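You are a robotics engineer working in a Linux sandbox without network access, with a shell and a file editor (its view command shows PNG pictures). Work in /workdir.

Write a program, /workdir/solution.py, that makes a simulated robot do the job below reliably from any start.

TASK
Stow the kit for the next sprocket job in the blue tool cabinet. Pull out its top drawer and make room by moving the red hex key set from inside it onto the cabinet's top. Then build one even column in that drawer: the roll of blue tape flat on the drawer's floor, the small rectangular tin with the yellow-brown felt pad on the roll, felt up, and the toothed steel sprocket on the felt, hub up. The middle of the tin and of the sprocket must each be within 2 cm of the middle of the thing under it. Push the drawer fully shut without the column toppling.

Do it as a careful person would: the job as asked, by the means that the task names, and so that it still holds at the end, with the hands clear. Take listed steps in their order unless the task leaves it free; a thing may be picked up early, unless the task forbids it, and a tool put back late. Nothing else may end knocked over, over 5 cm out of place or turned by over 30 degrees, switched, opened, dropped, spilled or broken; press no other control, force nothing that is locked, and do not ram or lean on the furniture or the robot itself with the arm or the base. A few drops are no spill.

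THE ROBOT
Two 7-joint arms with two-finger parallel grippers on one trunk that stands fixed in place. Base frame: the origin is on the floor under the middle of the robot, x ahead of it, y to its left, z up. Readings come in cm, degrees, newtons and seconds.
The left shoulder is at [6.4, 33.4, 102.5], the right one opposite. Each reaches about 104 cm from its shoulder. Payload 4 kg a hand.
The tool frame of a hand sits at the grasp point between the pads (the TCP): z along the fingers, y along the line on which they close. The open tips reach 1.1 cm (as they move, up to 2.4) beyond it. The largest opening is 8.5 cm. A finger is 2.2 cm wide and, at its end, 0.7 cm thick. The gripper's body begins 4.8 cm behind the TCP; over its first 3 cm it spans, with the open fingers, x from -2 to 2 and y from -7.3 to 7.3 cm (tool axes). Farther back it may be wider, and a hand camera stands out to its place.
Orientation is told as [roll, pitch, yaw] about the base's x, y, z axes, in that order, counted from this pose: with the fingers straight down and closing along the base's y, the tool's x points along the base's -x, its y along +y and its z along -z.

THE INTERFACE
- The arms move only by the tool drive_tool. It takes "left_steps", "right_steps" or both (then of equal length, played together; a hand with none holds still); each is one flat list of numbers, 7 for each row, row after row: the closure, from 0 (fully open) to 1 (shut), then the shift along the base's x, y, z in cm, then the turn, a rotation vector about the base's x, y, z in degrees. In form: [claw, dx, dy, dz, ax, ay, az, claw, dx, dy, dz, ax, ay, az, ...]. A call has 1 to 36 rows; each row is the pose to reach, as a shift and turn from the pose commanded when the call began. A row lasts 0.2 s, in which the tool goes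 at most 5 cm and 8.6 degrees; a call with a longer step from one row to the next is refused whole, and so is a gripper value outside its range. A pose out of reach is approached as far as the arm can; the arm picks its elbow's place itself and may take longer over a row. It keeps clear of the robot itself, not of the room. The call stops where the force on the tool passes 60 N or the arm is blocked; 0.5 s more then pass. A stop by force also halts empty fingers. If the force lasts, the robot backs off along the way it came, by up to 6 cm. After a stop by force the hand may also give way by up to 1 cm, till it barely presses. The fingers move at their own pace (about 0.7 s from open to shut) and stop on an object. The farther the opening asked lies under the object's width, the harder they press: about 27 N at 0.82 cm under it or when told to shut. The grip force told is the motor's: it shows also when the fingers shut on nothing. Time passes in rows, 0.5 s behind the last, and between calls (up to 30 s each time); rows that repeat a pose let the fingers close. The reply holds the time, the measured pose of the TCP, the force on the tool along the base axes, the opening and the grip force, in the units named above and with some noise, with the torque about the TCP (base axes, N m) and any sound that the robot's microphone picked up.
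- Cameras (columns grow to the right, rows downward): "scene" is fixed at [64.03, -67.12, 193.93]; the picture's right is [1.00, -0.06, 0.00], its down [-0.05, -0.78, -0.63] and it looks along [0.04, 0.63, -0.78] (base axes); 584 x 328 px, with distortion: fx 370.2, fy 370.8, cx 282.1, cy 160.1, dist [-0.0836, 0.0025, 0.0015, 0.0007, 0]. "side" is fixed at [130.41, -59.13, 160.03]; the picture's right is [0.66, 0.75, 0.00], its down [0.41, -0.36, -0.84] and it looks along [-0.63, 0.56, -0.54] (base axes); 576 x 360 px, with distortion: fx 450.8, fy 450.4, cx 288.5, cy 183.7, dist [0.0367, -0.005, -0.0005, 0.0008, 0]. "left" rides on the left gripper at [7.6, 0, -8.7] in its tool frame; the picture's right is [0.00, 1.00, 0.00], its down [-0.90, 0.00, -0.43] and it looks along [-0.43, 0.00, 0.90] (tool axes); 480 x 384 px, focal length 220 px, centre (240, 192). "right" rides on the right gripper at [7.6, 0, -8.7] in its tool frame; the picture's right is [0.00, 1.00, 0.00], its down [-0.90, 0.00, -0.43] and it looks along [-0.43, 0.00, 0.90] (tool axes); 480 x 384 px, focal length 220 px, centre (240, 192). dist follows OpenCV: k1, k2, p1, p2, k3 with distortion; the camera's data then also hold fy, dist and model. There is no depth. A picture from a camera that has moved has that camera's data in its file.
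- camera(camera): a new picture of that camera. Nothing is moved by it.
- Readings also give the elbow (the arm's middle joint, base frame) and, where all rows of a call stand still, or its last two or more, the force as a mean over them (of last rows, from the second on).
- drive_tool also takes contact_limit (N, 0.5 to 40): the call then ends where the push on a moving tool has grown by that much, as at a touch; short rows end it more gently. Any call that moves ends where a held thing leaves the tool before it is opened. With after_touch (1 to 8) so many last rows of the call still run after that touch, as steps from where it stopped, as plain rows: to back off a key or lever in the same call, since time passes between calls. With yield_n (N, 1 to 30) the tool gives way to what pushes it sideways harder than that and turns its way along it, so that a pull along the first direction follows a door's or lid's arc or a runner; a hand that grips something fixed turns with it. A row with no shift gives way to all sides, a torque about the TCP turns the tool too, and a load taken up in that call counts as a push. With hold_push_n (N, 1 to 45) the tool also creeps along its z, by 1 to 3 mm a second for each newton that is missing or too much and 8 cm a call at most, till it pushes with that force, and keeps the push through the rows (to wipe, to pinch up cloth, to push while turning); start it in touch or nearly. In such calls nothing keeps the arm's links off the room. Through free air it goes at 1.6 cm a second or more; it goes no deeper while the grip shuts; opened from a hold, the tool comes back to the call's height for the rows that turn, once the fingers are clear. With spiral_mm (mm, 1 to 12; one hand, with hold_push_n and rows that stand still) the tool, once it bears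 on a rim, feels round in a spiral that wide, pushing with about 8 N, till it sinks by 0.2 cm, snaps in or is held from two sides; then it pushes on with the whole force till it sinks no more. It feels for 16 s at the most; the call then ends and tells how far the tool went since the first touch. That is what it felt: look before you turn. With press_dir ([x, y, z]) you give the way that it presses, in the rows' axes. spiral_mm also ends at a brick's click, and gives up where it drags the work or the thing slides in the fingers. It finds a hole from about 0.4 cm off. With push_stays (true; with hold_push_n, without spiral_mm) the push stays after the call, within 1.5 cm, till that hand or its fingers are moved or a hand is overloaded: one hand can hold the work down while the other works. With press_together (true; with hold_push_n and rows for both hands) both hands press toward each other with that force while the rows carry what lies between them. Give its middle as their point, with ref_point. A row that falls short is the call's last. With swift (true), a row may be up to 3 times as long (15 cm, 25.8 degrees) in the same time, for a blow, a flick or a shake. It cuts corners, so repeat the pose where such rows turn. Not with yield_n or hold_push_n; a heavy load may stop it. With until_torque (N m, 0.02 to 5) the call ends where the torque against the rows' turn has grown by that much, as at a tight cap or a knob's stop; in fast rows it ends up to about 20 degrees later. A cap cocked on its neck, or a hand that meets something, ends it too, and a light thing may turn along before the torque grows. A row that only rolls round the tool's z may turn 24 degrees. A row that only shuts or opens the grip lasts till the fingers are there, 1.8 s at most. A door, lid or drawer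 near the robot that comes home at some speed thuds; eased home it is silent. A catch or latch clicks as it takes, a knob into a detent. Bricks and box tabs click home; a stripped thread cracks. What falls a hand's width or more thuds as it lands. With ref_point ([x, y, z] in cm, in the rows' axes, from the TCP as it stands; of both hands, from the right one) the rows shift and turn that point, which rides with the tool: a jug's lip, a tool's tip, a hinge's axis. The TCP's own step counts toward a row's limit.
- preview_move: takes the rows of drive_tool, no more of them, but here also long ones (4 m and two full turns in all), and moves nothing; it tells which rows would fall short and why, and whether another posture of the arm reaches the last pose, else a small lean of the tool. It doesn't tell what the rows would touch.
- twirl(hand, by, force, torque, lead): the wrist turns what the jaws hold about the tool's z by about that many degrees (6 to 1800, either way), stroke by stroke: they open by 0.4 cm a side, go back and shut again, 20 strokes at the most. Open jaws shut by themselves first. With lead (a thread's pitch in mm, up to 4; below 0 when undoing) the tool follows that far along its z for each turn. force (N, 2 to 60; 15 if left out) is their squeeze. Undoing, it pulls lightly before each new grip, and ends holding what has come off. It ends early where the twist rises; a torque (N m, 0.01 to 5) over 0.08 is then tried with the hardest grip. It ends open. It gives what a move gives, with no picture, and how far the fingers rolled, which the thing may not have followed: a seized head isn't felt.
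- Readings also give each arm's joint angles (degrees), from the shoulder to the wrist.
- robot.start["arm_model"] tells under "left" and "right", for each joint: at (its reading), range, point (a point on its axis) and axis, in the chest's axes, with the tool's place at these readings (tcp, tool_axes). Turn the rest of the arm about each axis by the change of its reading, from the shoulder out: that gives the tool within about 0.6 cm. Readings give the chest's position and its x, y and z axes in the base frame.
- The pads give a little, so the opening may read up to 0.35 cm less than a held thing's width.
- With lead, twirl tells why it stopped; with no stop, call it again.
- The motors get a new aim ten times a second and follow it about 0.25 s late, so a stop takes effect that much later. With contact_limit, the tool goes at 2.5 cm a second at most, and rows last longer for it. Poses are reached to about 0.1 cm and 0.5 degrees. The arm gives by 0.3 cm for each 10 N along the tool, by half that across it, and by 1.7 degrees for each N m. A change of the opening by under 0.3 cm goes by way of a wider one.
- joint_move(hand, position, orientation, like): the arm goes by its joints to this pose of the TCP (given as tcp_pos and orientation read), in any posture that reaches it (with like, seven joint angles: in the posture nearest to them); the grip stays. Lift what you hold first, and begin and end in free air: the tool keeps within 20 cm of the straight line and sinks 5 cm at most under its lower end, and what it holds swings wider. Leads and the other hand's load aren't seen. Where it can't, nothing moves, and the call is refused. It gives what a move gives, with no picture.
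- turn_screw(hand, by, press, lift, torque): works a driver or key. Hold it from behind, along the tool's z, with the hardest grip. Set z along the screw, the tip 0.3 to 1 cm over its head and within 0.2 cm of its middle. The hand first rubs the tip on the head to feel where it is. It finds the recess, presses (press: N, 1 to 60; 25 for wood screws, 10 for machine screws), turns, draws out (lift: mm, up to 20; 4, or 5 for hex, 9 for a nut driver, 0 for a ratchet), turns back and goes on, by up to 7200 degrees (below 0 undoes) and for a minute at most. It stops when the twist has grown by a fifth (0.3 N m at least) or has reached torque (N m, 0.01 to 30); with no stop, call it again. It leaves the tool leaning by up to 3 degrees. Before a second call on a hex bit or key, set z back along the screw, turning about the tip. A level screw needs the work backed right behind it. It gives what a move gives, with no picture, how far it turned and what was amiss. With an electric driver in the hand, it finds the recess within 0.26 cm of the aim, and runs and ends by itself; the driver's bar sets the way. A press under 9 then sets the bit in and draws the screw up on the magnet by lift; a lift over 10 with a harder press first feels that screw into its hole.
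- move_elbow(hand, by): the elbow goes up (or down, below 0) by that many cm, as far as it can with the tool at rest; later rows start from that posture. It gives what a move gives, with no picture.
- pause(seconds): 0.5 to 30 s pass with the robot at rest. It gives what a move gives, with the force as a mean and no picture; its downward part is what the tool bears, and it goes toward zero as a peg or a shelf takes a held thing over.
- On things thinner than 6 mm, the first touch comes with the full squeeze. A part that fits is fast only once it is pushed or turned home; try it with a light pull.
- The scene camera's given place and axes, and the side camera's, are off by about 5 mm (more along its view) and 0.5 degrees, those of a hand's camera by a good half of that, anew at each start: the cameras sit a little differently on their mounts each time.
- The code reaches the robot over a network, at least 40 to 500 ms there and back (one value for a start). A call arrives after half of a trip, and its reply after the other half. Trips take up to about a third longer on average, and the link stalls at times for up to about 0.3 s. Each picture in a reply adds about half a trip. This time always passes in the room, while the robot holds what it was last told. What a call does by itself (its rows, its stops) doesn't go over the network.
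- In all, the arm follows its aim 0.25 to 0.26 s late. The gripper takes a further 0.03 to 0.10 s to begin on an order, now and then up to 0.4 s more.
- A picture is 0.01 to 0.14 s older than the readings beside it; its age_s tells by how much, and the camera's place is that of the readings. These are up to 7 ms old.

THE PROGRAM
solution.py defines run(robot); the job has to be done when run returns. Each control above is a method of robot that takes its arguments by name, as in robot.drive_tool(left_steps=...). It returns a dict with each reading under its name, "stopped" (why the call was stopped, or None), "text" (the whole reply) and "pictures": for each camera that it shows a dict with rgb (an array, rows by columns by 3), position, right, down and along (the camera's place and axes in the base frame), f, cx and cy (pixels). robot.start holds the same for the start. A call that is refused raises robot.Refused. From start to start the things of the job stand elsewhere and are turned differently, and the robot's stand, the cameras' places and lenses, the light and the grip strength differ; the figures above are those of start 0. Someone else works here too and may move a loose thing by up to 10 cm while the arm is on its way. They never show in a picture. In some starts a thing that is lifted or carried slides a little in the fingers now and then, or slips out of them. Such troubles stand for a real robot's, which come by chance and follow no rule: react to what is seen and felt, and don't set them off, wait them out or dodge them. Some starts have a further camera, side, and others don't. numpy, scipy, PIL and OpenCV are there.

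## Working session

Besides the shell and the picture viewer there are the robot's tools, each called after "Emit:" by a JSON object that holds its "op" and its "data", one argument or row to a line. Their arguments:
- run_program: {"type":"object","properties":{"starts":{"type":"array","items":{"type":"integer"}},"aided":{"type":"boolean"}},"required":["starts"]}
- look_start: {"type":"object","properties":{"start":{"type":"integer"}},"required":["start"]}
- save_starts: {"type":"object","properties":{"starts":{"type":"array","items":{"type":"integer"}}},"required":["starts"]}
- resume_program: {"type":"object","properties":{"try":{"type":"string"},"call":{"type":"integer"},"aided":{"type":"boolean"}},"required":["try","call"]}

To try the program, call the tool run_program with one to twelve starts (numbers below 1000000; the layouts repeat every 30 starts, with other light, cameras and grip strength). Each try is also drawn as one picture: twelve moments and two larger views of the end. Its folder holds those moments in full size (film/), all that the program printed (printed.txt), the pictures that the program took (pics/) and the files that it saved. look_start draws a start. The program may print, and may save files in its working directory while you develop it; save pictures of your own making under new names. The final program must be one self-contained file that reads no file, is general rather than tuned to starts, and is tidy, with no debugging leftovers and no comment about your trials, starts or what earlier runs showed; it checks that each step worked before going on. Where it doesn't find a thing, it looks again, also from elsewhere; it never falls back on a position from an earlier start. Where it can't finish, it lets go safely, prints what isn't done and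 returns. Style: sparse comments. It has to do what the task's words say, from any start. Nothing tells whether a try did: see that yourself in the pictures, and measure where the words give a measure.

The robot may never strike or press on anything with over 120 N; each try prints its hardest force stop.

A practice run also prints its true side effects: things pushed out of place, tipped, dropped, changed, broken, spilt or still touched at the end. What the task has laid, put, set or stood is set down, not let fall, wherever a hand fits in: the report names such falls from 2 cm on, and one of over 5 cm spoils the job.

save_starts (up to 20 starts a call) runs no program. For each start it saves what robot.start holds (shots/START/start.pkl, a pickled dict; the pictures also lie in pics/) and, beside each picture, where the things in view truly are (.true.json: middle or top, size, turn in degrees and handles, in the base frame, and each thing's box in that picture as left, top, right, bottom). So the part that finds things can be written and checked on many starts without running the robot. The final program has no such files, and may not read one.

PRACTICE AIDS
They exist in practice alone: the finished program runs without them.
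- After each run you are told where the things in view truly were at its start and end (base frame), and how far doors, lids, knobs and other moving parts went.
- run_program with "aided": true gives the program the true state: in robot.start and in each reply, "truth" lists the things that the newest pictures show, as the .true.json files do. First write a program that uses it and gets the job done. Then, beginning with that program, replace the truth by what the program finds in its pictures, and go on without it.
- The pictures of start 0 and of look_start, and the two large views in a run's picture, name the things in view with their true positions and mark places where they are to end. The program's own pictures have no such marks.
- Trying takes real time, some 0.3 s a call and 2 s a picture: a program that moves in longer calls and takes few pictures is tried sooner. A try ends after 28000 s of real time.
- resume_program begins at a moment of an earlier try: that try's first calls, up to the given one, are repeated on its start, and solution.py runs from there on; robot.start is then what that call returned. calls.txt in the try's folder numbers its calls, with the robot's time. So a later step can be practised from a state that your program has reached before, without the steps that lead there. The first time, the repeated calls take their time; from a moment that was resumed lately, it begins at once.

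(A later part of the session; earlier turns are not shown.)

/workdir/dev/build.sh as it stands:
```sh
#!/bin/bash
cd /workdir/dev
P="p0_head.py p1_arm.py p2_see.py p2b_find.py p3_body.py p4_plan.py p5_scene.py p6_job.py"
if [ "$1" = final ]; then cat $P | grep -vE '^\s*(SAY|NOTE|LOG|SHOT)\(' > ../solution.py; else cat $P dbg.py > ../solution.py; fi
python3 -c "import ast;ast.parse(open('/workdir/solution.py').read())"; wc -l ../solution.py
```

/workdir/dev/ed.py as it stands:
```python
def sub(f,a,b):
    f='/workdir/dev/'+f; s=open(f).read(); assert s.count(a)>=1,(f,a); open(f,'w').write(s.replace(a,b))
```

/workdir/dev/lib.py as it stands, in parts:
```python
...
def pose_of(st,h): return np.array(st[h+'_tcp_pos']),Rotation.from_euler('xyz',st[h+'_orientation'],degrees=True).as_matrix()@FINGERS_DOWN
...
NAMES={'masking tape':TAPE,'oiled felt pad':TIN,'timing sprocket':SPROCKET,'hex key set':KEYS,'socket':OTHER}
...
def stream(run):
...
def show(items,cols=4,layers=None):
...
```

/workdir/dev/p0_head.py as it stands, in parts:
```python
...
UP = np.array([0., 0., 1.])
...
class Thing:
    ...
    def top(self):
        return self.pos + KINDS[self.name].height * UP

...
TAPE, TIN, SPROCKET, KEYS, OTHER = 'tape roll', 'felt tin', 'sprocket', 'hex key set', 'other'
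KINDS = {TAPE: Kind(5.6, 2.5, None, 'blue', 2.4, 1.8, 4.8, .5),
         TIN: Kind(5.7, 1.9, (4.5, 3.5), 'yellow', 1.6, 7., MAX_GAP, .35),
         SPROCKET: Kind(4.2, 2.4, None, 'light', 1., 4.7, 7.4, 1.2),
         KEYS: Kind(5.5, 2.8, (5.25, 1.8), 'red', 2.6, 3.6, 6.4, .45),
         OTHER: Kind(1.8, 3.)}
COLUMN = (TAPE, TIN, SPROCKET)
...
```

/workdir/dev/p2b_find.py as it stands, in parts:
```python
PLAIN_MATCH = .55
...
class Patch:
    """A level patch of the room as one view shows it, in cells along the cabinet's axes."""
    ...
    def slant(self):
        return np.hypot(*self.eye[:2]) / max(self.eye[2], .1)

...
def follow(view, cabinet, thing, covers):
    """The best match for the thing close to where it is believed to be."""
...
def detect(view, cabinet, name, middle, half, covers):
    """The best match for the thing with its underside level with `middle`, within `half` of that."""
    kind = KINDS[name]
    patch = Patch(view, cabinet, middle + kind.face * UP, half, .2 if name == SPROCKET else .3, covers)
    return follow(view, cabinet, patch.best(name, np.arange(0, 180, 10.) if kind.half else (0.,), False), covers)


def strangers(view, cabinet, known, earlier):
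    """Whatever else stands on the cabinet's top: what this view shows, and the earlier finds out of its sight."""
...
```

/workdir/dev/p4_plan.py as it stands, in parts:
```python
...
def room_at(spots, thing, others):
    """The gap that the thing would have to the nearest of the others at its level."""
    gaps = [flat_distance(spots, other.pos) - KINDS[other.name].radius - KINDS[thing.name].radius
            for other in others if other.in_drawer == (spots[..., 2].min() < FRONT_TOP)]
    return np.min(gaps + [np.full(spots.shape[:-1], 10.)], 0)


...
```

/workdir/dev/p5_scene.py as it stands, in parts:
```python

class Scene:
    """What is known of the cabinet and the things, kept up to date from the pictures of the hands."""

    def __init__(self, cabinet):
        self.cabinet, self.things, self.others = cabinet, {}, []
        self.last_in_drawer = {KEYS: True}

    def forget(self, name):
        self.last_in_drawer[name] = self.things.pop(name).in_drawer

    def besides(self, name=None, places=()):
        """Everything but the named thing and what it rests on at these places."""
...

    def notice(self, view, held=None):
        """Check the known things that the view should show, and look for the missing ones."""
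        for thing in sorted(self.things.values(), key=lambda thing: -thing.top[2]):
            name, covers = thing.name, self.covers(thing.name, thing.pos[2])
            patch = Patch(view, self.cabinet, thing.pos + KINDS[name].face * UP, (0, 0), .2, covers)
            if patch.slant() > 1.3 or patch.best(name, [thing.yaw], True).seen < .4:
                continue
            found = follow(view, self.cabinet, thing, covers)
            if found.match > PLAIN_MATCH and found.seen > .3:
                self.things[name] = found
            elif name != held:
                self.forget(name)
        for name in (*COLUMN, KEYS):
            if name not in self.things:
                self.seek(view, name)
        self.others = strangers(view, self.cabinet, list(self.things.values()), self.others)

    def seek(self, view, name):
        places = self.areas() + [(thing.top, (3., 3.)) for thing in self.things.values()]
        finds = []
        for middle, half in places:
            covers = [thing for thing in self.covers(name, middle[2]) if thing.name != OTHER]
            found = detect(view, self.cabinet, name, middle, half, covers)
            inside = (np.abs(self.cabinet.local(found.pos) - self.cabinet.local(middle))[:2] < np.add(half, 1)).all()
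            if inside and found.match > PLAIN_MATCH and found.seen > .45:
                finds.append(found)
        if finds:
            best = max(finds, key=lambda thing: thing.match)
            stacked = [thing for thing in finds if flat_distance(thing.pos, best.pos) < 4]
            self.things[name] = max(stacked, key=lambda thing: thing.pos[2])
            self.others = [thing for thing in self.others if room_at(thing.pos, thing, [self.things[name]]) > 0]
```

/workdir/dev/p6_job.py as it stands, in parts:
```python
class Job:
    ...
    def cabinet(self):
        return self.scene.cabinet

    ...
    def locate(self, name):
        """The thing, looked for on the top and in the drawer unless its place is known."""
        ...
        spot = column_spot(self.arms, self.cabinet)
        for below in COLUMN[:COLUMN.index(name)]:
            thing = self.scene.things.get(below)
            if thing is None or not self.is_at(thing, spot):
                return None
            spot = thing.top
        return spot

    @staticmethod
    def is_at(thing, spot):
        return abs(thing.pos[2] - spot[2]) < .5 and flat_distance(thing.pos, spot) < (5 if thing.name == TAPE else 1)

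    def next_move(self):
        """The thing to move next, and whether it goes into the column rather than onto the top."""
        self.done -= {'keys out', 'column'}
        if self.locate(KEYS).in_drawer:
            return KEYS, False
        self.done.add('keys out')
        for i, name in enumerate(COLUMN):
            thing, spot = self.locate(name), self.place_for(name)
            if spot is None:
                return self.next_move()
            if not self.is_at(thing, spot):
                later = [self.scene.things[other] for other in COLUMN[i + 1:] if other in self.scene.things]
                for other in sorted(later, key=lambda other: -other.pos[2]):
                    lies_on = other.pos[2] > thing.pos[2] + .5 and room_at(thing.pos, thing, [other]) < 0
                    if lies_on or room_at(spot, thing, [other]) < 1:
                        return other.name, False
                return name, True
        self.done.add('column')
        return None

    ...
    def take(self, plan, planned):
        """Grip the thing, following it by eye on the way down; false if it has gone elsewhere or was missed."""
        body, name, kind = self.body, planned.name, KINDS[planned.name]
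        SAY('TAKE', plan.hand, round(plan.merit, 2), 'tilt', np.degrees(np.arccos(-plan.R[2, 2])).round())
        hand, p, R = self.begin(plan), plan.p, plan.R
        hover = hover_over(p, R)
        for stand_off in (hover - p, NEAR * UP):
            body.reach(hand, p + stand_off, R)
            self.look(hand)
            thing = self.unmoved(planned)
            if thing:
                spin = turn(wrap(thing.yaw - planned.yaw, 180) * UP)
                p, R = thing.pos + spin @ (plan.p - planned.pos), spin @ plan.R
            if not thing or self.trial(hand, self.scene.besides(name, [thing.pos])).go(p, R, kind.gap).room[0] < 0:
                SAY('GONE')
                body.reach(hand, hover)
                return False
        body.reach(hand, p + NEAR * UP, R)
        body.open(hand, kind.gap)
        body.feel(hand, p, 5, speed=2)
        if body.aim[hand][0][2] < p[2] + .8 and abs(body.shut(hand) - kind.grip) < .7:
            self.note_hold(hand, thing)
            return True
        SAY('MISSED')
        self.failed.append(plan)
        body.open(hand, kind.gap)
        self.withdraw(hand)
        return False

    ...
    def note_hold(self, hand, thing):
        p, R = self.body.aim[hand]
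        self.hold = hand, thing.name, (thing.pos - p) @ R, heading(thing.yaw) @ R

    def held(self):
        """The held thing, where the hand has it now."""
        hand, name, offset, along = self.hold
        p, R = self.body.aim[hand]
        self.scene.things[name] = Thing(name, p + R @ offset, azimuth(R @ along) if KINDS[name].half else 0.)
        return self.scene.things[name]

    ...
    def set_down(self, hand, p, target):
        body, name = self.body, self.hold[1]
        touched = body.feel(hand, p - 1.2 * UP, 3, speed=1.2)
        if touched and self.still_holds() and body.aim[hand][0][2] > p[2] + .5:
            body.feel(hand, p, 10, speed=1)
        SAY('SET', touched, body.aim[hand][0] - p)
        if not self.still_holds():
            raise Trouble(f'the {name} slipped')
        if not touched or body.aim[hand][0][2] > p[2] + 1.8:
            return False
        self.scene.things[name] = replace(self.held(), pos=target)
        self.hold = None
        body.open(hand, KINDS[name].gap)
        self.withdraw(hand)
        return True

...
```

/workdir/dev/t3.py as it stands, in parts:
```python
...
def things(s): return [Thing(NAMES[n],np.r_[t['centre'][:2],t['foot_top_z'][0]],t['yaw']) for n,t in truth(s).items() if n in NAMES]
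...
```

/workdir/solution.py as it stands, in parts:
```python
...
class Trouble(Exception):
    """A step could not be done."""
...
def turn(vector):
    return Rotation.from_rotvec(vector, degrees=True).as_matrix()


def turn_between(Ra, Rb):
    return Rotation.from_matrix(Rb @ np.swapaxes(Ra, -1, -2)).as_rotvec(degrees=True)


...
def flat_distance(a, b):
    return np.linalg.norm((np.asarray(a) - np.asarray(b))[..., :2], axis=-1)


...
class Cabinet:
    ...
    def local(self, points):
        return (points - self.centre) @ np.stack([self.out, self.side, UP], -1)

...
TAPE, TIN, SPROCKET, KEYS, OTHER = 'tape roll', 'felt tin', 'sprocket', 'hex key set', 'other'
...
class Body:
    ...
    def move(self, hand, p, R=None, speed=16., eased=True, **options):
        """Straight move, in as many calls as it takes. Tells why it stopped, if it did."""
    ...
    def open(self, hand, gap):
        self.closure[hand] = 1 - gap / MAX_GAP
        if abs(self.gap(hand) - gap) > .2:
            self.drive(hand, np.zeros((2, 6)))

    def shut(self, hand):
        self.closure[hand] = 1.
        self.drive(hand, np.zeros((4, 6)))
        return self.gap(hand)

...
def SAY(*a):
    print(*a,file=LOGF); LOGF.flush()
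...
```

```bash
cd /workdir/runs && for r in 010_start46 010_start49 010_start54; do echo == $r; grep -B4 -A0 'held thing left' $r/log.txt | grep -v TROUBLE | cut -c1-110 | grep -v '^LOOK'; done; grep -h -o 'LOOK [0-9]*\|[a-z]* \[[^]]*\] y[-0-9]* m[0-9.]* s[0-9.]* E[0-9.]* TILT[0-9.]*' 009*/log.txt 010*/log.txt | grep -B1 TILT | head -30
```

```text
== 010_start46
  drive r t219.0 p[42.19, -51.71, 101.44] o[-0.1, 0.1, -158.0] F[-0.2, -0.7, 0.1] w8.52 g0.0 q[-27, 15, 1, 94,
  drive r t221.9 p[42.35, -51.62, 97.93] o[-0.1, 0.1, -158.0] F[0.0, 1.6, -0.4] w8.52 g0.0 q[-27, 17, 1, 99, 0
  drive r t223.9 p[42.35, -51.61, 97.97] o[-0.1, 0.1, -158.0] F[-0.1, 0.3, 1.7] w6.98 g43.3 q[-27, 17, 1, 99, 
  drive r t225.8 p[42.3, -51.63, 102.28] o[0.0, 0.1, -158.0] F[0.2, -0.2, -2.7] w6.98 g43.7 q[-27, 15, 1, 93, 
  drive r t229.5 p[39.78, -33.25, 102.36] o[0.1, -0.1, -172.2] F[0.5, 0.4, -0.3] w0.01 g35.4 q[-7, 6, -7, 104,
== 010_start49
  drive r t254.6 p[68.19, -3.65, 103.1] o[-0.1, 14.8, -149.9] F[-0.3, 0.6, -0.5] w8.51 g0.1 q[24, 44, -1, 44, 
  drive r t255.8 p[68.19, -3.65, 103.1] o[-0.1, 14.8, -149.9] F[-0.9, 0.4, -0.4] w7.43 g0.1 q[24, 44, -1, 44, 
  drive r t258.4 p[68.14, -3.74, 99.4] o[-0.1, 14.7, -149.9] F[0.2, 0.4, -0.7] w7.43 g0.1 q[24, 45, -1, 51, 0,
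  drive r t260.4 p[68.16, -3.78, 99.51] o[-0.1, 14.9, -149.9] F[-0.6, -0.8, 3.5] w4.98 g22.3 q[24, 44, -1, 51,
  drive r t262.8 p[68.03, -3.65, 103.76] o[-0.1, 14.8, -149.9] F[-0.2, -0.3, 0.0] w0.01 g18.3 q[24, 44, -1, 44
--
  drive r t277.4 p[67.73, -3.82, 102.96] o[-0.1, 14.8, -149.9] F[0.0, -0.9, 0.7] w8.48 g0.0 q[24, 44, -2, 47, 
  drive r t278.6 p[67.71, -3.82, 103.03] o[-0.1, 14.8, -149.9] F[0.9, 0.0, 0.4] w7.42 g0.0 q[24, 44, -2, 47, 0
  drive r t281.2 p[67.69, -3.83, 99.33] o[-0.1, 14.8, -149.9] F[-0.6, 0.1, 0.6] w7.42 g0.0 q[24, 44, -2, 53, 0
  drive r t283.0 p[67.71, -3.85, 99.51] o[0.0, 15.1, -150.0] F[0.1, -0.9, 2.6] w4.96 g22.7 q[24, 44, -2, 53, 0
  drive r t285.3 p[67.64, -3.84, 103.74] o[0.0, 14.9, -150.0] F[0.2, -0.7, 0.4] w0.0 g14.1 q[24, 43, -2, 46, 0
== 010_start54
  drive r t166.5 p[50.68, -33.84, 102.4] o[-0.1, -0.1, -135.0] F[0.5, -0.3, 0.1] w4.83 g0.0 q[-1, 20, 1, 86, 0
  drive r t169.3 p[50.67, -33.83, 98.8] o[-0.1, -0.2, -135.0] F[0.0, 0.3, -0.3] w4.83 g0.0 q[-1, 22, 0, 90, 0,
  drive r t171.3 p[50.66, -33.82, 98.83] o[-0.1, -0.2, -135.0] F[0.1, 0.1, 0.3] w1.91 g24.9 q[-1, 22, 0, 90, 0
  drive r t173.1 p[50.74, -33.77, 103.16] o[-0.2, -0.1, -135.0] F[-0.3, 0.0, -1.8] w1.94 g25.0 q[-1, 20, 0, 84
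  drive r t175.9 p[46.89, -27.2, 103.29] o[0.2, 0.1, -135.0] F[0.4, 0.4, -0.8] w0.0 g18.0 q[6, 15, -2, 91, 1, 
--
  drive r t279.9 p[82.02, -20.86, 103.03] o[-0.2, 34.9, 180.0] F[-0.7, 0.6, -0.9] w7.44 g0.1 q[12, 43, 2, 56, 
  drive r t282.7 p[82.05, -20.79, 99.44] o[-0.2, 34.9, -180.0] F[0.1, -1.2, 0.7] w7.44 g0.1 q[13, 44, 2, 61, 7
  drive r t284.8 p[82.05, -20.71, 99.58] o[-0.3, 35.1, 180.0] F[1.1, 2.0, 2.8] w4.84 g25.0 q[12, 44, 2, 61, 7,
  drive r t286.6 p[82.15, -20.79, 103.82] o[0.0, 34.9, 179.9] F[0.0, -0.3, -4.1] w4.6 g25.1 q[13, 43, 2, 55, 7
  drive r t291.2 p[56.03, -15.82, 103.81] o[0.0, 35.0, 179.9] F[-0.2, 0.9, 0.1] w0.0 g17.8 q[37, 12, 11, 106, 
```

```bash
cd /workdir/dev && cat > t16.py <<'EOF'
from lib import *
# true in-hand pose during holds
for run in sys.argv[1:]:
    S=stream(run); o=run+' '
    for i,r in enumerate(S):
        h=r['note'].get('hold') if r['note'] and r['note']['note']==i else None
        if not h: continue
        t=[x for x in r['truth'] or [] if NAMES.get(x['name'])==h[1]]
        if not t: continue
        p,R=pose_of(r['state'],h[0]); t=t[0]; mine=[x for x in r['things'] if x.name==h[1]][0]
        c=np.array(t['centre'])-KINDS[h[1]].height/2*UP
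        d=c-(p+R@h[2]); e=c-mine.pos
        if np.abs(d).max()>.3 or t['tilt']>1 or np.abs(e).max()>.3: o+=f"\n  {i} {h[1][:4]} vs hold{d} vs seen{e} tilt{t['tilt']} w{r['state'][h[0]+'_grip_width']}"
    print(o)
EOF
python3 t16.py 009_start33 009_start38 010_start48 010_start51 010_start54 010_start46 010_start49
```

```text
009_start33 
  15 felt vs hold[ 0.09  0.09 -0.37] vs seen[ 0.09 -0.15 -0.35] tilt1 w7.01
  16 felt vs hold[ 0.02 -0.18 -0.33] vs seen[ 0.13 -0.21 -0.35] tilt1 w7.01
009_start38 
  16 felt vs hold[-0.13 -0.02 -0.33] vs seen[-0.12  0.09 -0.35] tilt1 w7.01
010_start48 
  15 felt vs hold[ 0.02  0.06 -0.36] vs seen[-0.1   0.11 -0.45] tilt1 w6.98
  16 felt vs hold[-0.04  0.15 -0.32] vs seen[-0.11  0.04 -0.35] tilt1 w6.98
010_start51 
  10 tape vs hold[-0.02  0.11 -0.29] vs seen[ 0.1  -0.27 -0.35] tilt0 w1.63
  11 tape vs hold[ 0.07 -0.21 -0.34] vs seen[ 0.09 -0.4  -0.35] tilt0 w1.63
  15 felt vs hold[ 0.08  0.06 -0.51] vs seen[-0.01 -0.08 -0.45] tilt1 w6.99
  16 felt vs hold[-0.06 -0.05 -0.55] vs seen[-0.11 -0.08 -0.55] tilt1 w6.99
010_start54 
  5 hex  vs hold[-0.04 -0.03 -0.31] vs seen[ 0.   -0.63 -0.4 ] tilt0 w3.6
  6 hex  vs hold[ 0.1  -0.66 -0.34] vs seen[ 0.02 -0.41 -0.2 ] tilt0 w3.6
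010_start46 
010_start49 
  5 hex  vs hold[-0.08 -0.02 -0.03] vs seen[-0.37 -0.13 -0.1 ] tilt0 w3.6
  6 hex  vs hold[-0.34 -0.12 -0.  ] vs seen[-0.38 -0.06 -0.1 ] tilt0 w3.6
```

```bash
cd /workdir/dev && python3 - <<'EOF'
from ed import sub
sub('p5_scene.py',"""        self.last_in_drawer = {KEYS: True}

    def forget(self, name):
""","""        self.last_in_drawer = {KEYS: True}
        self.placed = set()  # the things that were set down by hand and have been seen there since

    def forget(self, name):
        self.placed.discard(name)
""")
sub('p6_job.py',"""    @staticmethod
    def is_at(thing, spot):
        return abs(thing.pos[2] - spot[2]) < .5 and flat_distance(thing.pos, spot) < (5 if thing.name == TAPE else 1)
""","""    def is_at(self, thing, spot):
        near = flat_distance(thing.pos, spot) < (5 if thing.name == TAPE else 1)
        return near and abs(thing.pos[2] - spot[2]) < .5 and thing.name in self.scene.placed
""")
sub('p6_job.py',"""        if self.locate(KEYS).in_drawer:
""","""        if self.locate(KEYS).in_drawer or KEYS not in self.scene.placed:
""")
sub('p6_job.py',"""        self.scene.things[name] = replace(self.held(), pos=target)
""","""        self.scene.things[name] = replace(self.held(), pos=target)
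        self.scene.placed.add(name)
""")
sub('p6_job.py',"""            self.note_hold(hand, thing)
            return True
""","""            self.note_hold(hand, thing)
            self.scene.placed.discard(name)
            return True
""")
EOF
cat > dbg_drop.py <<'EOF'

_rng=np.random.default_rng(); _drops=[]
_carry=Job.carry
def _dropping(self,hand,p,R,look=False):
    p0,R0=self.body.aim[hand]; name=self.hold[1]
    f=_rng.uniform(.3,1); q=p0+f*(p-p0); Rq=turn(f*turn_between(R0,R))@R0
    u=self.cabinet.local(q+Rq@self.hold[2])[0]
    if u>DROP_U and name in DROP_NAMES and _drops.count(name)<DROP_MAX and _rng.random()<DROP_P and np.linalg.norm(p-p0)>1:
        _drops.append(name); self.body.move(hand,q,Rq,speed=11)
        SAY('DROP',name,self.cabinet.local(self.held().pos))
        self.body.open(hand,min(KINDS[name].grip+1.2,8.5)); self.body.shut(hand)
        raise Trouble('dropped')
    return _carry(self,hand,p,R,look)
Job.carry=_dropping
DROP_U,DROP_MAX,DROP_P,DROP_NAMES=20,1,.6,(KEYS,TAPE,TIN,SPROCKET)
EOF
./build.sh; cat dbg_drop.py >> ../solution.py
cat > res.py <<'EOF'
import sys,glob,re,json
for pat in sys.argv[1:]:
    for d in sorted(glob.glob(f'/workdir/runs/{pat}')): print(d, sorted(x.split('/')[-1] for x in glob.glob(d+'/*')))
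EOF
python3 res.py 010_start46
```

```text
1503 ../solution.py
/workdir/runs/010_start46 ['calls.txt', 'film', 'film.png', 'log.txt', 'pics', 'printed.txt', 'shots.pkl', 'solution.py']
```

Emit:
{"op": "run_program", "data": {
  "starts": [30,31,36,43,44,50],
  "aided": true
}}

```text
start 30: the program ran to its end; ended at 490 s after 207 calls; force stops 0; side effects: none; picture: runs/011_start30/film.png
truly, at the start (base frame, cm): top tool cabinet drawer middle [70.8, 7.2, 87.2], slid to 0.0 (shut 0.0, open 37.5); tool cabinet top top [77.8, 14.1, 96.0], turned -45.0 degrees; masking tape middle [75.4, 25.2, 97.2], turned 123.0 degrees; oiled felt pad middle [78.2, 3.1, 96.9], turned -10.0 degrees; timing sprocket middle [63.4, 37.5, 97.2], turned 63.0 degrees
truly, at the end (base frame, cm): top tool cabinet drawer middle [70.8, 7.2, 87.2], slid to -0.0 (shut 0.0, open 37.5); hex key set middle [54.4, 20.7, 97.4], turned -177.0 degrees; tool cabinet top top [77.8, 14.1, 96.0], turned -45.0 degrees; masking tape middle [64.4, 20.6, 86.5], turned 131.0 degrees; oiled felt pad middle [64.4, 20.7, 88.7], turned 10.0 degrees; timing sprocket middle [64.7, 20.8, 90.8], turned 52.0 degrees
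truly, parts that move: top tool cabinet drawer slides from 0 (shut) to 375 (open) mm: 0 at the start, 0 to 358.1 on the way, -0 at the end; second tool cabinet drawer slides from 0 (shut) to 375 (open) mm: 0 at the start, 0 to 0 on the way, 0 at the end; third tool cabinet drawer slides from 0 (shut) to 375 (open) mm: 0 at the start, 0 to 0 on the way, 0 at the end; fourth tool cabinet drawer slides from 0 (shut) to 375 (open) mm: 0 at the start, 0 to 0 on the way, 0 at the end

start 31: the program ran to its end; ended at 490 s after 226 calls; force stops 0; side effects: oil pad was dropped, not set down; picture: runs/011_start31/film.png
truly, at the start (base frame, cm): top tool cabinet drawer middle [56.7, -21.3, 87.2], slid to 0.0 (shut 0.0, open 37.5); tool cabinet top top [63.6, -28.3, 96.0], turned -135.0 degrees; masking tape middle [47.4, -35.9, 97.2], turned -148.0 degrees; oiled felt pad middle [69.2, -18.5, 96.9], turned -140.0 degrees; timing sprocket middle [56.6, -15.5, 97.2], turned -15.0 degrees; socket middle [52.5, -48.2, 97.4], turned -135.0 degrees
truly, at the end (base frame, cm): top tool cabinet drawer middle [31.4, 4.0, 87.2], slid to 35.72 (shut 0.0, open 37.5); hex key set middle [58.9, -27.5, 97.4], turned 76.0 degrees; tool cabinet top top [63.6, -28.3, 96.0], turned -135.0 degrees; masking tape middle [34.9, 0.7, 86.5], turned -136.0 degrees; top tool cabinet drawer inside top [37.7, -2.4, 85.2], turned -135.0 degrees; oiled felt pad middle [31.3, -1.3, 88.7], turned -145.0 degrees; timing sprocket middle [56.6, -15.5, 97.2], turned -15.0 degrees
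truly, parts that move: top tool cabinet drawer slides from 0 (shut) to 375 (open) mm: 0 at the start, 0 to 357.2 on the way, 357.2 at the end; second tool cabinet drawer slides from 0 (shut) to 375 (open) mm: 0 at the start, 0 to 0 on the way, 0 at the end; third tool cabinet drawer slides from 0 (shut) to 375 (open) mm: 0 at the start, 0 to 0 on the way, 0 at the end; fourth tool cabinet drawer slides from 0 (shut) to 375 (open) mm: 0 at the start, 0 to 0 on the way, 0 at the end
Stopped: dropped.
Not done: build the column; shut the drawer

start 36: the program ran to its end; ended at 411 s after 190 calls; force stops 0; side effects: oil pad was dropped, not set down; picture: runs/011_start36/film.png
truly, at the start (base frame, cm): top tool cabinet drawer middle [63.7, 21.3, 87.2], slid to 0.0 (shut 0.0, open 37.5); tool cabinet top top [70.7, 28.3, 96.0], turned -45.0 degrees; masking tape middle [83.2, 10.1, 97.2], turned -135.0 degrees; oiled felt pad middle [59.5, 34.6, 96.9], turned 160.0 degrees; timing sprocket middle [46.8, 28.3, 97.2], turned -52.0 degrees
truly, at the end (base frame, cm): top tool cabinet drawer middle [63.7, 21.3, 87.2], slid to -0.0 (shut 0.0, open 37.5); hex key set middle [58.7, 48.6, 97.4], turned 174.0 degrees; tool cabinet top top [70.7, 28.3, 96.0], turned -45.0 degrees; masking tape middle [64.7, 27.5, 86.5], turned -106.0 degrees; oiled felt pad middle [64.8, 27.6, 88.7], turned 159.0 degrees; timing sprocket middle [64.8, 27.6, 90.8], turned -52.0 degrees
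truly, parts that move: top tool cabinet drawer slides from 0 (shut) to 375 (open) mm: 0 at the start, 0 to 356.8 on the way, -0 at the end; second tool cabinet drawer slides from 0 (shut) to 375 (open) mm: 0 at the start, 0 to 0 on the way, 0 at the end; third tool cabinet drawer slides from 0 (shut) to 375 (open) mm: 0 at the start, 0 to 0 on the way, 0 at the end; fourth tool cabinet drawer slides from 0 (shut) to 375 (open) mm: 0 at the start, 0 to 0 on the way, 0 at the end

start 43: the program ran to its end; ended at 660 s after 275 calls; force stops 0; side effects: none; picture: runs/011_start43/film.png
truly, at the start (base frame, cm): top tool cabinet drawer middle [53.1, -17.8, 87.2], slid to 0.0 (shut 0.0, open 37.5); tool cabinet top top [60.1, -24.7, 96.0], turned -135.0 degrees; masking tape middle [44.0, -40.2, 97.2], turned -146.0 degrees; oiled felt pad middle [76.5, -25.2, 96.9], turned -56.0 degrees; timing sprocket middle [67.8, -17.3, 97.2], turned 45.0 degrees; socket middle [57.8, -41.2, 97.4], turned -135.0 degrees; second tool cabinet drawer middle [53.1, -17.8, 77.9], slid to 0.0 (shut 0.0, open 37.5)
truly, at the end (base frame, cm): top tool cabinet drawer middle [53.1, -17.8, 87.2], slid to -0.0 (shut 0.0, open 37.5); hex key set middle [56.7, -11.2, 97.4], turned -145.0 degrees; tool cabinet top top [60.1, -24.7, 96.0], turned -135.0 degrees; masking tape middle [56.0, -19.8, 86.5], turned -151.0 degrees; oiled felt pad middle [55.6, -19.6, 88.7], turned -19.0 degrees; timing sprocket middle [55.6, -19.6, 90.8], turned 38.0 degrees
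truly, parts that move: top tool cabinet drawer slides from 0 (shut) to 375 (open) mm: 0 at the start, 0 to 330.5 on the way, -0 at the end; second tool cabinet drawer slides from 0 (shut) to 375 (open) mm: 0 at the start, 0 to 0 on the way, 0 at the end; third tool cabinet drawer slides from 0 (shut) to 375 (open) mm: 0 at the start, 0 to 0 on the way, 0 at the end; fourth tool cabinet drawer slides from 0 (shut) to 375 (open) mm: 0 at the start, 0 to 0 on the way, 0 at the end

start 44: the program ran to its end; ended at 513 s after 212 calls; force stops 0; side effects: masking tape was dropped, not set down; picture: runs/011_start44/film.png
truly, at the start (base frame, cm): top tool cabinet drawer middle [56.7, -28.4, 87.2], slid to 0.0 (shut 0.0, open 37.5); tool cabinet top top [63.6, -35.3, 96.0], turned -135.0 degrees; masking tape middle [48.7, -57.9, 97.2], turned -92.0 degrees; oiled felt pad middle [64.1, -43.6, 96.9], turned -16.0 degrees; timing sprocket middle [68.3, -22.2, 97.2], turned 157.0 degrees; socket middle [59.6, -53.5, 97.4], turned -135.0 degrees
truly, at the end (base frame, cm): top tool cabinet drawer middle [31.2, -3.0, 87.2], slid to 35.94 (shut 0.0, open 37.5); hex key set middle [53.2, -28.8, 97.4], turned 47.0 degrees; tool cabinet top top [63.6, -35.3, 96.0], turned -135.0 degrees; masking tape middle [39.2, -2.3, 86.5], turned -96.0 degrees; top tool cabinet drawer inside top [37.6, -9.3, 85.2], turned -135.0 degrees; oiled felt pad middle [39.1, -2.3, 88.7], turned -18.0 degrees; timing sprocket middle [39.2, -2.1, 90.8], turned 158.0 degrees
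truly, parts that move: top tool cabinet drawer slides from 0 (shut) to 375 (open) mm: 0 at the start, 0 to 359.4 on the way, 359.4 at the end; second tool cabinet drawer slides from 0 (shut) to 375 (open) mm: 0 at the start, 0 to 0 on the way, 0 at the end; third tool cabinet drawer slides from 0 (shut) to 375 (open) mm: 0 at the start, 0 to 0 on the way, 0 at the end; fourth tool cabinet drawer slides from 0 (shut) to 375 (open) mm: 0 at the start, 0 to 0 on the way, 0 at the end
Stopped: the tape roll is nowhere to be seen.
Not done: build the column; shut the drawer

start 50: the program ran to its end; ended at 805 s after 279 calls; force stops 0; side effects: sprocket1 was dropped, not set down; picture: runs/011_start50/film.png
truly, at the start (base frame, cm): top tool cabinet drawer middle [60.2, -17.8, 87.2], slid to 0.0 (shut 0.0, open 37.5); tool cabinet top top [67.2, -24.7, 96.0], turned -135.0 degrees; masking tape middle [59.3, -37.4, 97.2], turned 154.0 degrees; oiled felt pad middle [68.8, -24.5, 96.9], turned -82.0 degrees; timing sprocket middle [78.0, -2.3, 97.2], turned 112.0 degrees; socket middle [62.9, -51.5, 97.4], turned -135.0 degrees
truly, at the end (base frame, cm): top tool cabinet drawer middle [34.8, 7.7, 87.2], slid to 35.96 (shut 0.0, open 37.5); hex key set middle [56.6, -18.7, 97.4], turned 90.0 degrees; tool cabinet top top [67.2, -24.7, 96.0], turned -135.0 degrees; masking tape middle [35.7, 1.3, 86.5], turned -59.0 degrees; top tool cabinet drawer inside top [41.1, 1.3, 85.2], turned -135.0 degrees; oiled felt pad middle [36.0, 1.3, 88.7], turned 166.0 degrees; timing sprocket middle [34.9, -0.2, 90.8], turned 112.0 degrees
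truly, parts that move: top tool cabinet drawer slides from 0 (shut) to 375 (open) mm: 0 at the start, 0 to 359.6 on the way, 359.6 at the end; second tool cabinet drawer slides from 0 (shut) to 375 (open) mm: 0 at the start, 0 to 0 on the way, 0 at the end; third tool cabinet drawer slides from 0 (shut) to 375 (open) mm: 0 at the start, 0 to 0 on the way, 0 at the end; fourth tool cabinet drawer slides from 0 (shut) to 375 (open) mm: 0 at the start, 0 to 0 on the way, 0 at the end
Stopped: the tape roll is nowhere to be seen.
Not done: build the column; shut the drawer
```

```bash
cd /workdir/dev && python3 lg.py '011*' | sed -E 's/L[0-9]+ hex :E0\.[0-9]; //g; s/ hex :E0\.[0-9]//g' | cut -c1-520
```

```text
== 011_start30
L1 +tape[-6.0, -9.5, 96.0]m0.84 +felt[7.5, 8.1, 96.0]m0.96 +spro[-6.3, -26.7, 96.0]m1.2 +othe0[-10.0, 11.0, 96.0]m0.0; L2 +hex [39.0, -9.5, 85.2]m0.88; 
 ('hex key set', False) TAKE left 1.9 tilt 0.0 
     drive l t135.2 p[43.53, -6.78, 102.46] o[-0.2, 0.2, -176.9STOP stopped in row 12 (left hand): the held thing left the tool; the commanded pose is now the measured one heard: thud
 DROP hex key set [39.02 -9.38 99.76] TROUBLE dropped 
 ('hex key set', False) TAKE left 1.9 tilt 0.0 SET 0.01 
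 ('tape roll', True) TAKE left 1.4 tilt 15.0 DROP tape roll [ 40.9  -14.    96.82] TROUBLE dropped 
 ('tape roll', True) TAKE left 1.97 tilt 0.0 SET -0.05 
 ('felt tin', True) TAKE left 1.13 tilt 35.0 SET 0.49 
 ('sprocket', True) TAKE left 1.69 tilt 0.0 
     drive l t344.3 p[58.87, 27.95, 103.64] o[0.2, -0.2, -75.2]STOP stopped in row 12 (left hand): the held thing left the tool; the commanded pose is now the measured one
 DROP sprocket [  3.59 -23.   100.35] TROUBLE dropped L27 ~spro[-6.1, -26.5, 96.0]>[-1.7, -25.8, 96.0]; 
 ('sprocket', True) TAKE left 1.83 tilt 0.0 
     drive l t381.1 p[40.05, -2.69, 103.74] o[-0.1, 0.0, -90.4]STOP stopped in row 13 (left hand): the held thing left the tool; the commanded pose is now the measured one heard: thud
 TROUBLE the sprocket did not arrive (stopped in row 13 (left hand): the held thing left the tool; the commanded pose is now the measured one) 
 ('sprocket', True) TAKE left 1.96 tilt 0.0 SET 0.41 <heard: click> shut True 0.09262761612050026
== 011_start31
L1 +tape[6.1, 16.7, 96.0]m0.87 +felt[3.1, -10.8, 96.0]m0.95 +spro[14.1, -4.1, 96.0]m1.75 +othe0[-6.1, 21.8, 96.0]m0.0; L2 +hex [34.7, 14.5, 85.2]m0.86; 
 ('hex key set', False) TAKE right 1.84 tilt 0.0 SET 0.02 
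 ('tape roll', True) TAKE right 1.87 tilt 0.0 DROP tape roll [ 36.45   6.74 100.3 ] <heard: thud> TROUBLE dropped 
 ('tape roll', True) DRAG L12 ~tape[27.0, 5.7, 85.2]>[35.8, 6.5, 85.2]; 
 ('tape roll', True) TAKE left 1.97 tilt 0.0 SET 0. 
 ('felt tin', True) TAKE right 1.55 tilt 15.0 DROP felt tin [ 41.9    4.13 100.3 ] <heard: thud> TROUBLE dropped L21 felt:E2.9; 
 ('felt tin', True) TAKE left 1.98 tilt 0.0 L22 ~felt[41.8, 5.4, 85.2]>[43.2, 5.1, 85.2] felt:E2.9; GONE 
 ('felt tin', True) TAKE left 1.98 tilt 0.0 L23 felt:E2.9; GONE 
 ('felt tin', True) TAKE left 1.98 tilt 0.0 L24 felt:E2.9; GONE 
 ('felt tin', True) TAKE left 1.98 tilt 0.0 L25 felt:E2.9; GONE 
 ('felt tin', True) TAKE left 1.98 tilt 0.0 L26 felt:E2.9; GONE 
 ('felt tin', True) TAKE left 1.98 tilt 0.0 L27 felt:E2.9; GONE 
 ('felt tin', True) TAKE left 1.98 tilt 0.0 L28 felt:E2.9; GONE 
 ('felt tin', True) TAKE left 1.98 tilt 0.0 L29 felt:E2.9; GONE 
 ('felt tin', True) TAKE left 1.98 tilt 0.0 L30 felt:E2.9; GONE 
 ('felt tin', True) TAKE left 1.98 tilt 0.0 L31 felt:E2.9; GONE 
 ('felt tin', True) TAKE left 1.98 tilt 0.0 L32 felt:E2.9; GONE 
 ('felt tin', True) TAKE left 1.98 tilt 0.0 L33 felt:E2.9; GONE 
 ('felt tin', True) TAKE left 1.98 tilt 0.0 L34 felt:E2.9; GONE 
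 ('felt tin', True) TAKE left 1.98 tilt 0.0 L35 felt:E2.9; GONE 
 ('felt tin', True) TAKE left 1.98 tilt 0.0 L36 felt:E2.9; GONE 
 ('felt tin', True) TAKE left 1.98 tilt 0.0 L37 felt:E2.9; GONE 
 ('felt tin', True) TAKE left 1.98 tilt 0.0 L38 felt:E2.9; GONE 
 ('felt tin', True) TAKE left 1.98 tilt 0.0 L39 felt:E2.9; GONE 
 ('felt tin', True) TAKE left 1.98 tilt 0.0 L40 felt:E2.9; GONE
== 011_start36
L1 +tape[4.1, 21.5, 96.0]m0.87 +felt[3.6, -12.5, 96.0]m0.94 +spro[16.9, -17.1, 96.0]m1.87 +othe0[-8.4, 26.5, 96.0]m0.0; L2 +hex [39.6, -6.6, 85.2]m0.8; 
 ('hex key set', False) TAKE left 1.79 tilt 0.0 DROP hex key set [39.65 -6.7  95.78] <heard: thud> TROUBLE dropped 
 ('hex key set', False) TAKE left 1.79 tilt 0.0 SET 0.08 
 ('tape roll', True) TAKE left 1.11 tilt 35.0 L11 ~othe0[-8.4, 26.5, 96.0]>[-9.6, 27.5, 96.0]; DROP tape roll [ 44.98  -0.   100.3 ] <heard: thud> TROUBLE dropped 
 ('tape roll', True) TAKE left 1.99 tilt 0.0 SET 0.04 
 ('felt tin', True) TAKE left 1.87 tilt 0.0 DROP felt tin [ 42.98  -6.11 100.3 ] <heard: thud> TROUBLE dropped 
 ('felt tin', True) TAKE left 1.99 tilt 0.0 SET 0.09 
 ('sprocket', True) TAKE left 1.91 tilt 0.0 SET 0.03 <heard: click> shut True 0.27337044198211496
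== 011_start43
L1 +tape[0.6, 22.3, 96.0]m0.87 +felt[-11.9, -11.3, 96.0]m0.93 +spro[-0.1, -10.7, 96.0]m1.57 +othe0[-9.8, 13.3, 96.0]m0.0; L2 +hex [34.6, -16.7, 85.2]m0.83; 
 ('hex key set', False) TAKE right 1.66 tilt 0.0 
     drive r t163.4 p[47.83, 11.47, 101.91] o[0.1, -0.2, -140.8STOP stopped in row 11 (right hand): the held thing left the tool; the commanded pose is now the measured one
 TROUBLE the hex key set did not arrive (stopped in row 11 (right hand): the held thing left the tool; the commanded pose is now the measured one) 
 ('hex key set', False) TAKE right 1.66 tilt 0.0 
     drive r t193.3 p[48.31, 11.24, 98.53] o[0.0, -0.2, -147.9]STOP stopped in row 9 (right hand): the held thing left the tool; the commanded pose is now the measured one
 DROP hex key set [ 33.95 -16.97  95.83] TROUBLE dropped 
 ('hex key set', False) TAKE right 1.68 tilt 0.0 SET 0.03 
 ('tape roll', True) TAKE right 1.85 tilt 0.0 DROP tape roll [ 40.     2.88 100.3 ] TROUBLE dropped 
 ('tape roll', True) TAKE left 1.97 tilt 0.0 SET 0.03 
 ('felt tin', True) TAKE right 0.67 tilt 35.0 
     drive r t367.5 p[76.31, -24.92, 102.62] o[-0.1, 34.9, 124.STOP stopped in row 5 (right hand): the held thing left the tool; the commanded pose is now the measured one
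 TROUBLE the felt tin did not arrive (stopped in row 5 (right hand): the held thing left the tool; the commanded pose is now the measured one) 
 ('felt tin', True) TAKE right 0.59 tilt 35.0 DROP felt tin [39.67 -0.1  97.12] TROUBLE dropped 
 ('felt tin', True) TAKE left 2.0 tilt 0.0 L32 felt:E0.6; L33 felt:E0.6; SET 0.01 
 ('sprocket', True) TAKE right 1.56 tilt 15.0 DROP sprocket [ 20.17  -3.53 100.3 ] TROUBLE dropped L37 ~spro[-0.0, -10.6, 96.0]>[19.6, -3.4, 96.0] spro:TILT9; 
 ('sprocket', True) TAKE right 1.61 tilt 0.0 L38 spro:TILT9; L39 spro:TILT9; MISSED L40 spro:TILT9; 
 ('sprocket', True) TAKE right 1.61 tilt 0.0 L41 spro:TILT9; L42 spro:TILT9; MISSED L43 spro:TILT9; 
 ('sprocket', True) TAKE right 1.41 tilt 0.0 L44 spro:TILT9; L45 spro:TILT9; L46 spro:E1.0 spro:TILT8; L47 spro:E0.8 spro:TILT6; SET 0. <heard: click> shut True 0.10903048587416606
== 011_start44
L1 +tape[-5.4, 26.5, 96.0]m0.76 +felt[-6.1, 5.6, 96.0]m0.95 +spro[6.1, -12.5, 96.0]m0.98 +othe0[-9.6, 15.4, 96.0]m0.0; L2 +hex [33.6, -11.2, 85.2]m0.89; 
 ('hex key set', False) TAKE right 1.91 tilt 0.0 DROP hex key set [ 33.65 -11.1   97.95] <heard: thud> TROUBLE dropped 
 ('hex key set', False) TAKE right 1.91 tilt 0.0 SET 0.04 
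 ('tape roll', True) TAKE right 1.81 tilt 0.0 DROP tape roll [ 40.77  -5.87 100.3 ] <heard: thud> TROUBLE dropped 
 ('tape roll', True) TAKE left 1.98 tilt 0.0 SET -0.01 
 ('felt tin', True) TAKE right 1.56 tilt 0.0 DROP felt tin [40.8  -5.9  92.84] TROUBLE dropped 
 ('felt tin', True) TAKE left 2.0 tilt 0.0 SET 0.08 
 ('sprocket', True) TAKE right 1.58 tilt 15.0 L29 ~hex [11.9, 3.4, 96.0]>[12.0, 2.3, 96.0]; DROP sprocket [ 40.84  -6.04 100.3 ] <heard: thud> TROUBLE dropped L32 -spro -tape -felt; L38 spro:E28.7; L39 spro:E28.7; L40 spro:E28.7; L41 spro:E28.7; L42 -spro; L44 spro:E28.7;
== 011_start50
L2 +tape[-3.3, 14.5, 96.0]m0.78 +felt[-1.0, -1.4, 96.0]m0.96 +spro[8.2, -23.5, 96.0]m1.12 +othe0[-15.6, 21.9, 96.0]m0.0; L3 +hex [41.4, -4.9, 85.2]m0.82; 
 ('hex key set', False) TAKE right 1.9 tilt 0.0 DROP hex key set [41.35 -5.   97.52] <heard: thud> TROUBLE dropped 
 ('hex key set', False) TAKE right 1.9 tilt 0.0 SET 0.05 
 ('tape roll', True) TAKE right 1.85 tilt 0.0 DROP tape roll [ 23.31   9.95 100.3 ] TROUBLE dropped L14 tape:TILT180; 
 ('tape roll', True) TAKE left 1.97 tilt 0.0 L15 tape:TILT180; L16 tape:TILT180; L17 tape:TILT180; L18 tape:TILT180; SET -0.01 L19 tape:TILT180; 
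 ('felt tin', True) TAKE left -0.03 tilt 45.0 L20 tape:TILT180; L21 tape:TILT180; DROP felt tin [ 27.66  -6.6  100.3 ] TROUBLE dropped L22 -felt; L24 +felt[50.2, -9.1, 85.2]m0.91; 
 ('felt tin', True) TAKE left 1.68 tilt 0.0 SET 0.02 L29 tape:TILT180; 
 ('sprocket', True) TAKE right 1.15 tilt 35.0 L30 tape:TILT180; L31 tape:TILT180; L32 tape:TILT180; DROP sprocket [ 40.08   5.39 100.3 ] <heard: thud> TROUBLE dropped L33 -spro -tape -felt; L38 +tape[40.4, 3.7, 85.2]m0.56 tape:TILT180; 
 ('tape roll', True) TAKE left 2.0 tilt 0.0 L39 -tape; GONE L50 +tape[40.4, 3.7, 85.2]m0.56 tape:TILT180; 
 ('tape roll', True) TAKE left 2.0 tilt 0.0 L51 -tape; GONE L56 +tape[40.4, 3.7, 85.2]m0.56 tape:TILT180; 
 ('tape roll', True) TAKE left 2.0 tilt 0.0 L57 -tape; GONE
```

```bash
cd /workdir/dev && grep -E "LOOK (32|38|44) " ../runs/011_start44/log.txt; python3 - <<'EOF'
from lib import *
show([('011_start44',[32,38,44]),('011_start31',[21,23]),('011_start50',[33])],3)
EOF
```

```text
LOOK 32 | hex  [12.3  2.5 96. ] y-89 m0.95 s0.84 E0.5 | othe [-9.9 15.8 96. ] y45 m0.00 s1.00 
LOOK 38 | hex  [11.7  2.4 96. ] y-83 m0.91 s0.48 E0.6 | spro [14.  -1.4 98.8] y45 m0.60 s0.48 E28.7 | othe [-9.7 15.9 96. ] y45 m0.00 s1.00 E0.2 
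LOOK 44 | hex  [11.7  2.4 96. ] y-83 m0.90 s0.48 E0.6 | spro [14.  -1.3 98.8] y45 m0.59 s0.48 E28.7 | othe [-9.6 15.9 96. ] y45 m0.00 s1.00 E0.4 
```

View /workdir/pics/z.png

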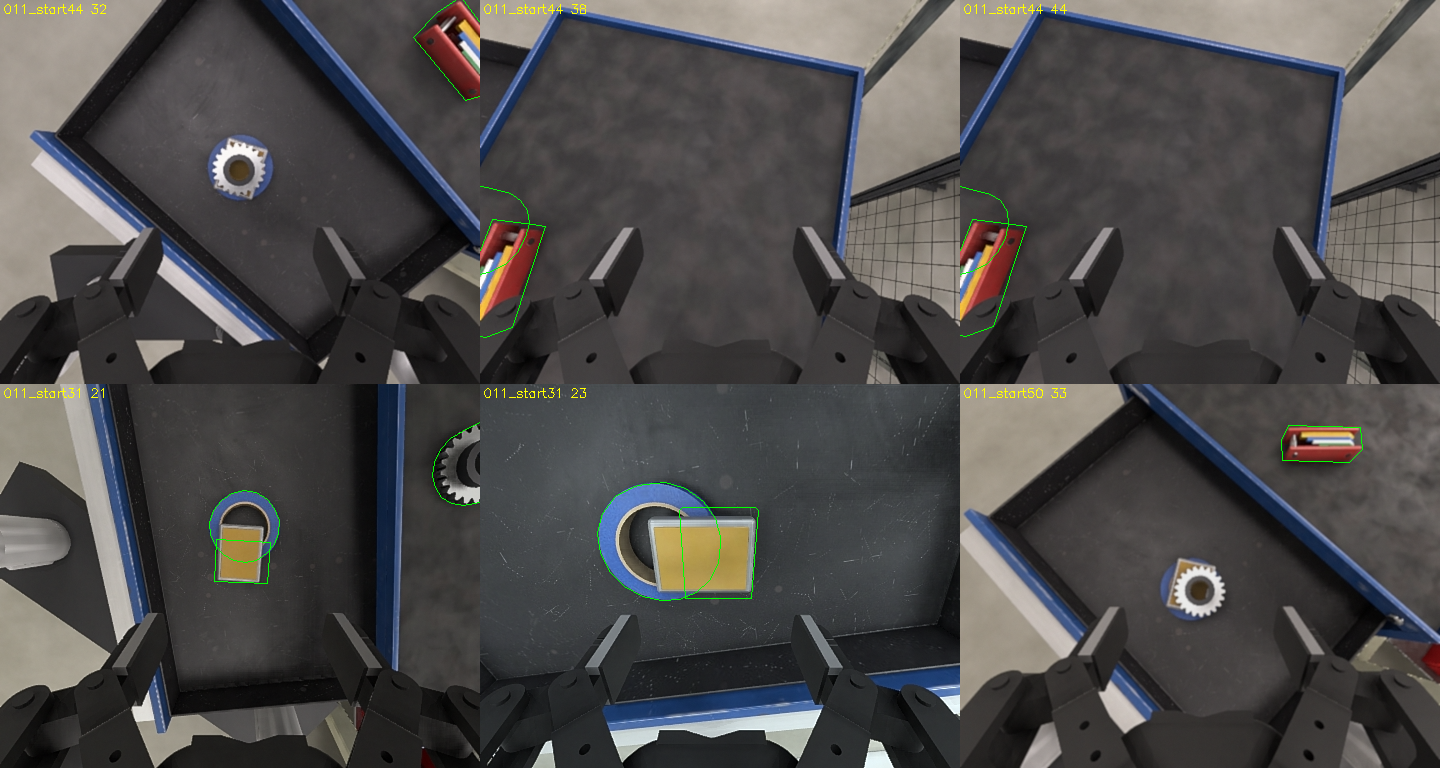

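```bash
cd /workdir/dev && grep -ho 'spro \[[^]]*\] y[-0-9]* m[0-9.]* s[0-9.]*' ../runs/009*/log.txt ../runs/010*/log.txt | python3 -c "
import sys,re,numpy as np,collections
D=collections.defaultdict(list)
for l in set(sys.stdin):
    z=float(re.search(r'(\S+)\s*\]',l).group(1)); m=float(re.search(r' m(\S+)',l).group(1)); s=float(re.search(r' s(\S+)',l).group(1))
    if m>0: D[z if z in(96,89.6) else 0].append((m,s))
for k,x in D.items(): print(k,len(x),np.percentile(x,[0,5,50,100],axis=0).T)
"
python3 - <<'EOF'
s=open('p5_scene.py').read()
old=s[s.index("    def notice("):]
new='''    def notice(self, view, held=None):
        """Look for the missing things, and check from the top down those that the view should show."""
        known = sorted(self.things.values(), key=lambda thing: -thing.top[2])
        for name in (*COLUMN, KEYS):
            if name not in self.things:
                self.seek(view, name)
        for thing in known:
            name, covers = thing.name, self.covers(thing.name, thing.pos[2])
            patch = Patch(view, self.cabinet, thing.pos + KINDS[name].face * UP, (0, 0), .2, covers)
            if patch.slant() > 1.3 or patch.best(name, [thing.yaw], True).seen < .4:
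                continue
            found = follow(view, self.cabinet, thing, covers)
            if found.match > PLAIN_MATCH and found.seen > .3:
                self.things[name] = found
            elif name != held:
                self.forget(name)
                self.seek(view, name)
        self.others = strangers(view, self.cabinet, list(self.things.values()), self.others)

    def seek(self, view, name):
        """Search the surfaces, the tops of the known things, and the heights of a pile in the drawer."""
        areas = self.areas()
        places = [(*area, 1.) for area in areas]
        places += [(thing.top, (KINDS[thing.name].radius + 1,) * 2, 1.) for thing in self.things.values()]
        if name in COLUMN and self.last_in_drawer.get(name):
            heights = np.cumsum([KINDS[below].height for below in COLUMN[:COLUMN.index(name)]])
            places += [(middle + height * UP, half, .9) for middle, half in areas[1:] for height in heights]
        best = 0, None
        for middle, half, trust in places:
            covers = [thing for thing in self.covers(name, middle[2]) if thing.name != OTHER]
            found = detect(view, self.cabinet, name, middle, half, covers)
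            inside = (np.abs(self.cabinet.local(found.pos) - self.cabinet.local(middle))[:2] < np.add(half, 1)).all()
            possible = inside and not any(overlap(found, thing) for thing in self.things.values())
            if possible and found.match > PLAIN_MATCH and found.seen > .55 and trust * found.match > best[0]:
                best = trust * found.match, found
        if best[1]:
            self.things[name] = best[1]
            self.others = [thing for thing in self.others if room_at(thing.pos, thing, best[1:]) > 0]
'''
s=s.replace(old,new).replace('''

class Scene:''','''

def overlap(a, b):
    """Whether the two things would take up the same space."""
    cores = [min(kind.half or [kind.radius]) for kind in (KINDS[a.name], KINDS[b.name])]
    return flat_distance(a.pos, b.pos) < sum(cores) - 2.5 and min(a.top[2], b.top[2]) > max(a.pos[2], b.pos[2]) + 1


class Scene:''')
open('p5_scene.py','w').write(s)
EOF
```

```text
89.6 20 [[0.66   0.8025 0.975  1.18  ]
 [1.     1.     1.     1.    ]]
96.0 87 [[0.97  1.284 1.97  2.48 ]
 [0.41  0.548 1.    1.   ]]
0 40 [[0.81   0.8585 1.195  2.23  ]
 [0.58   0.58   0.62   0.67  ]]
```

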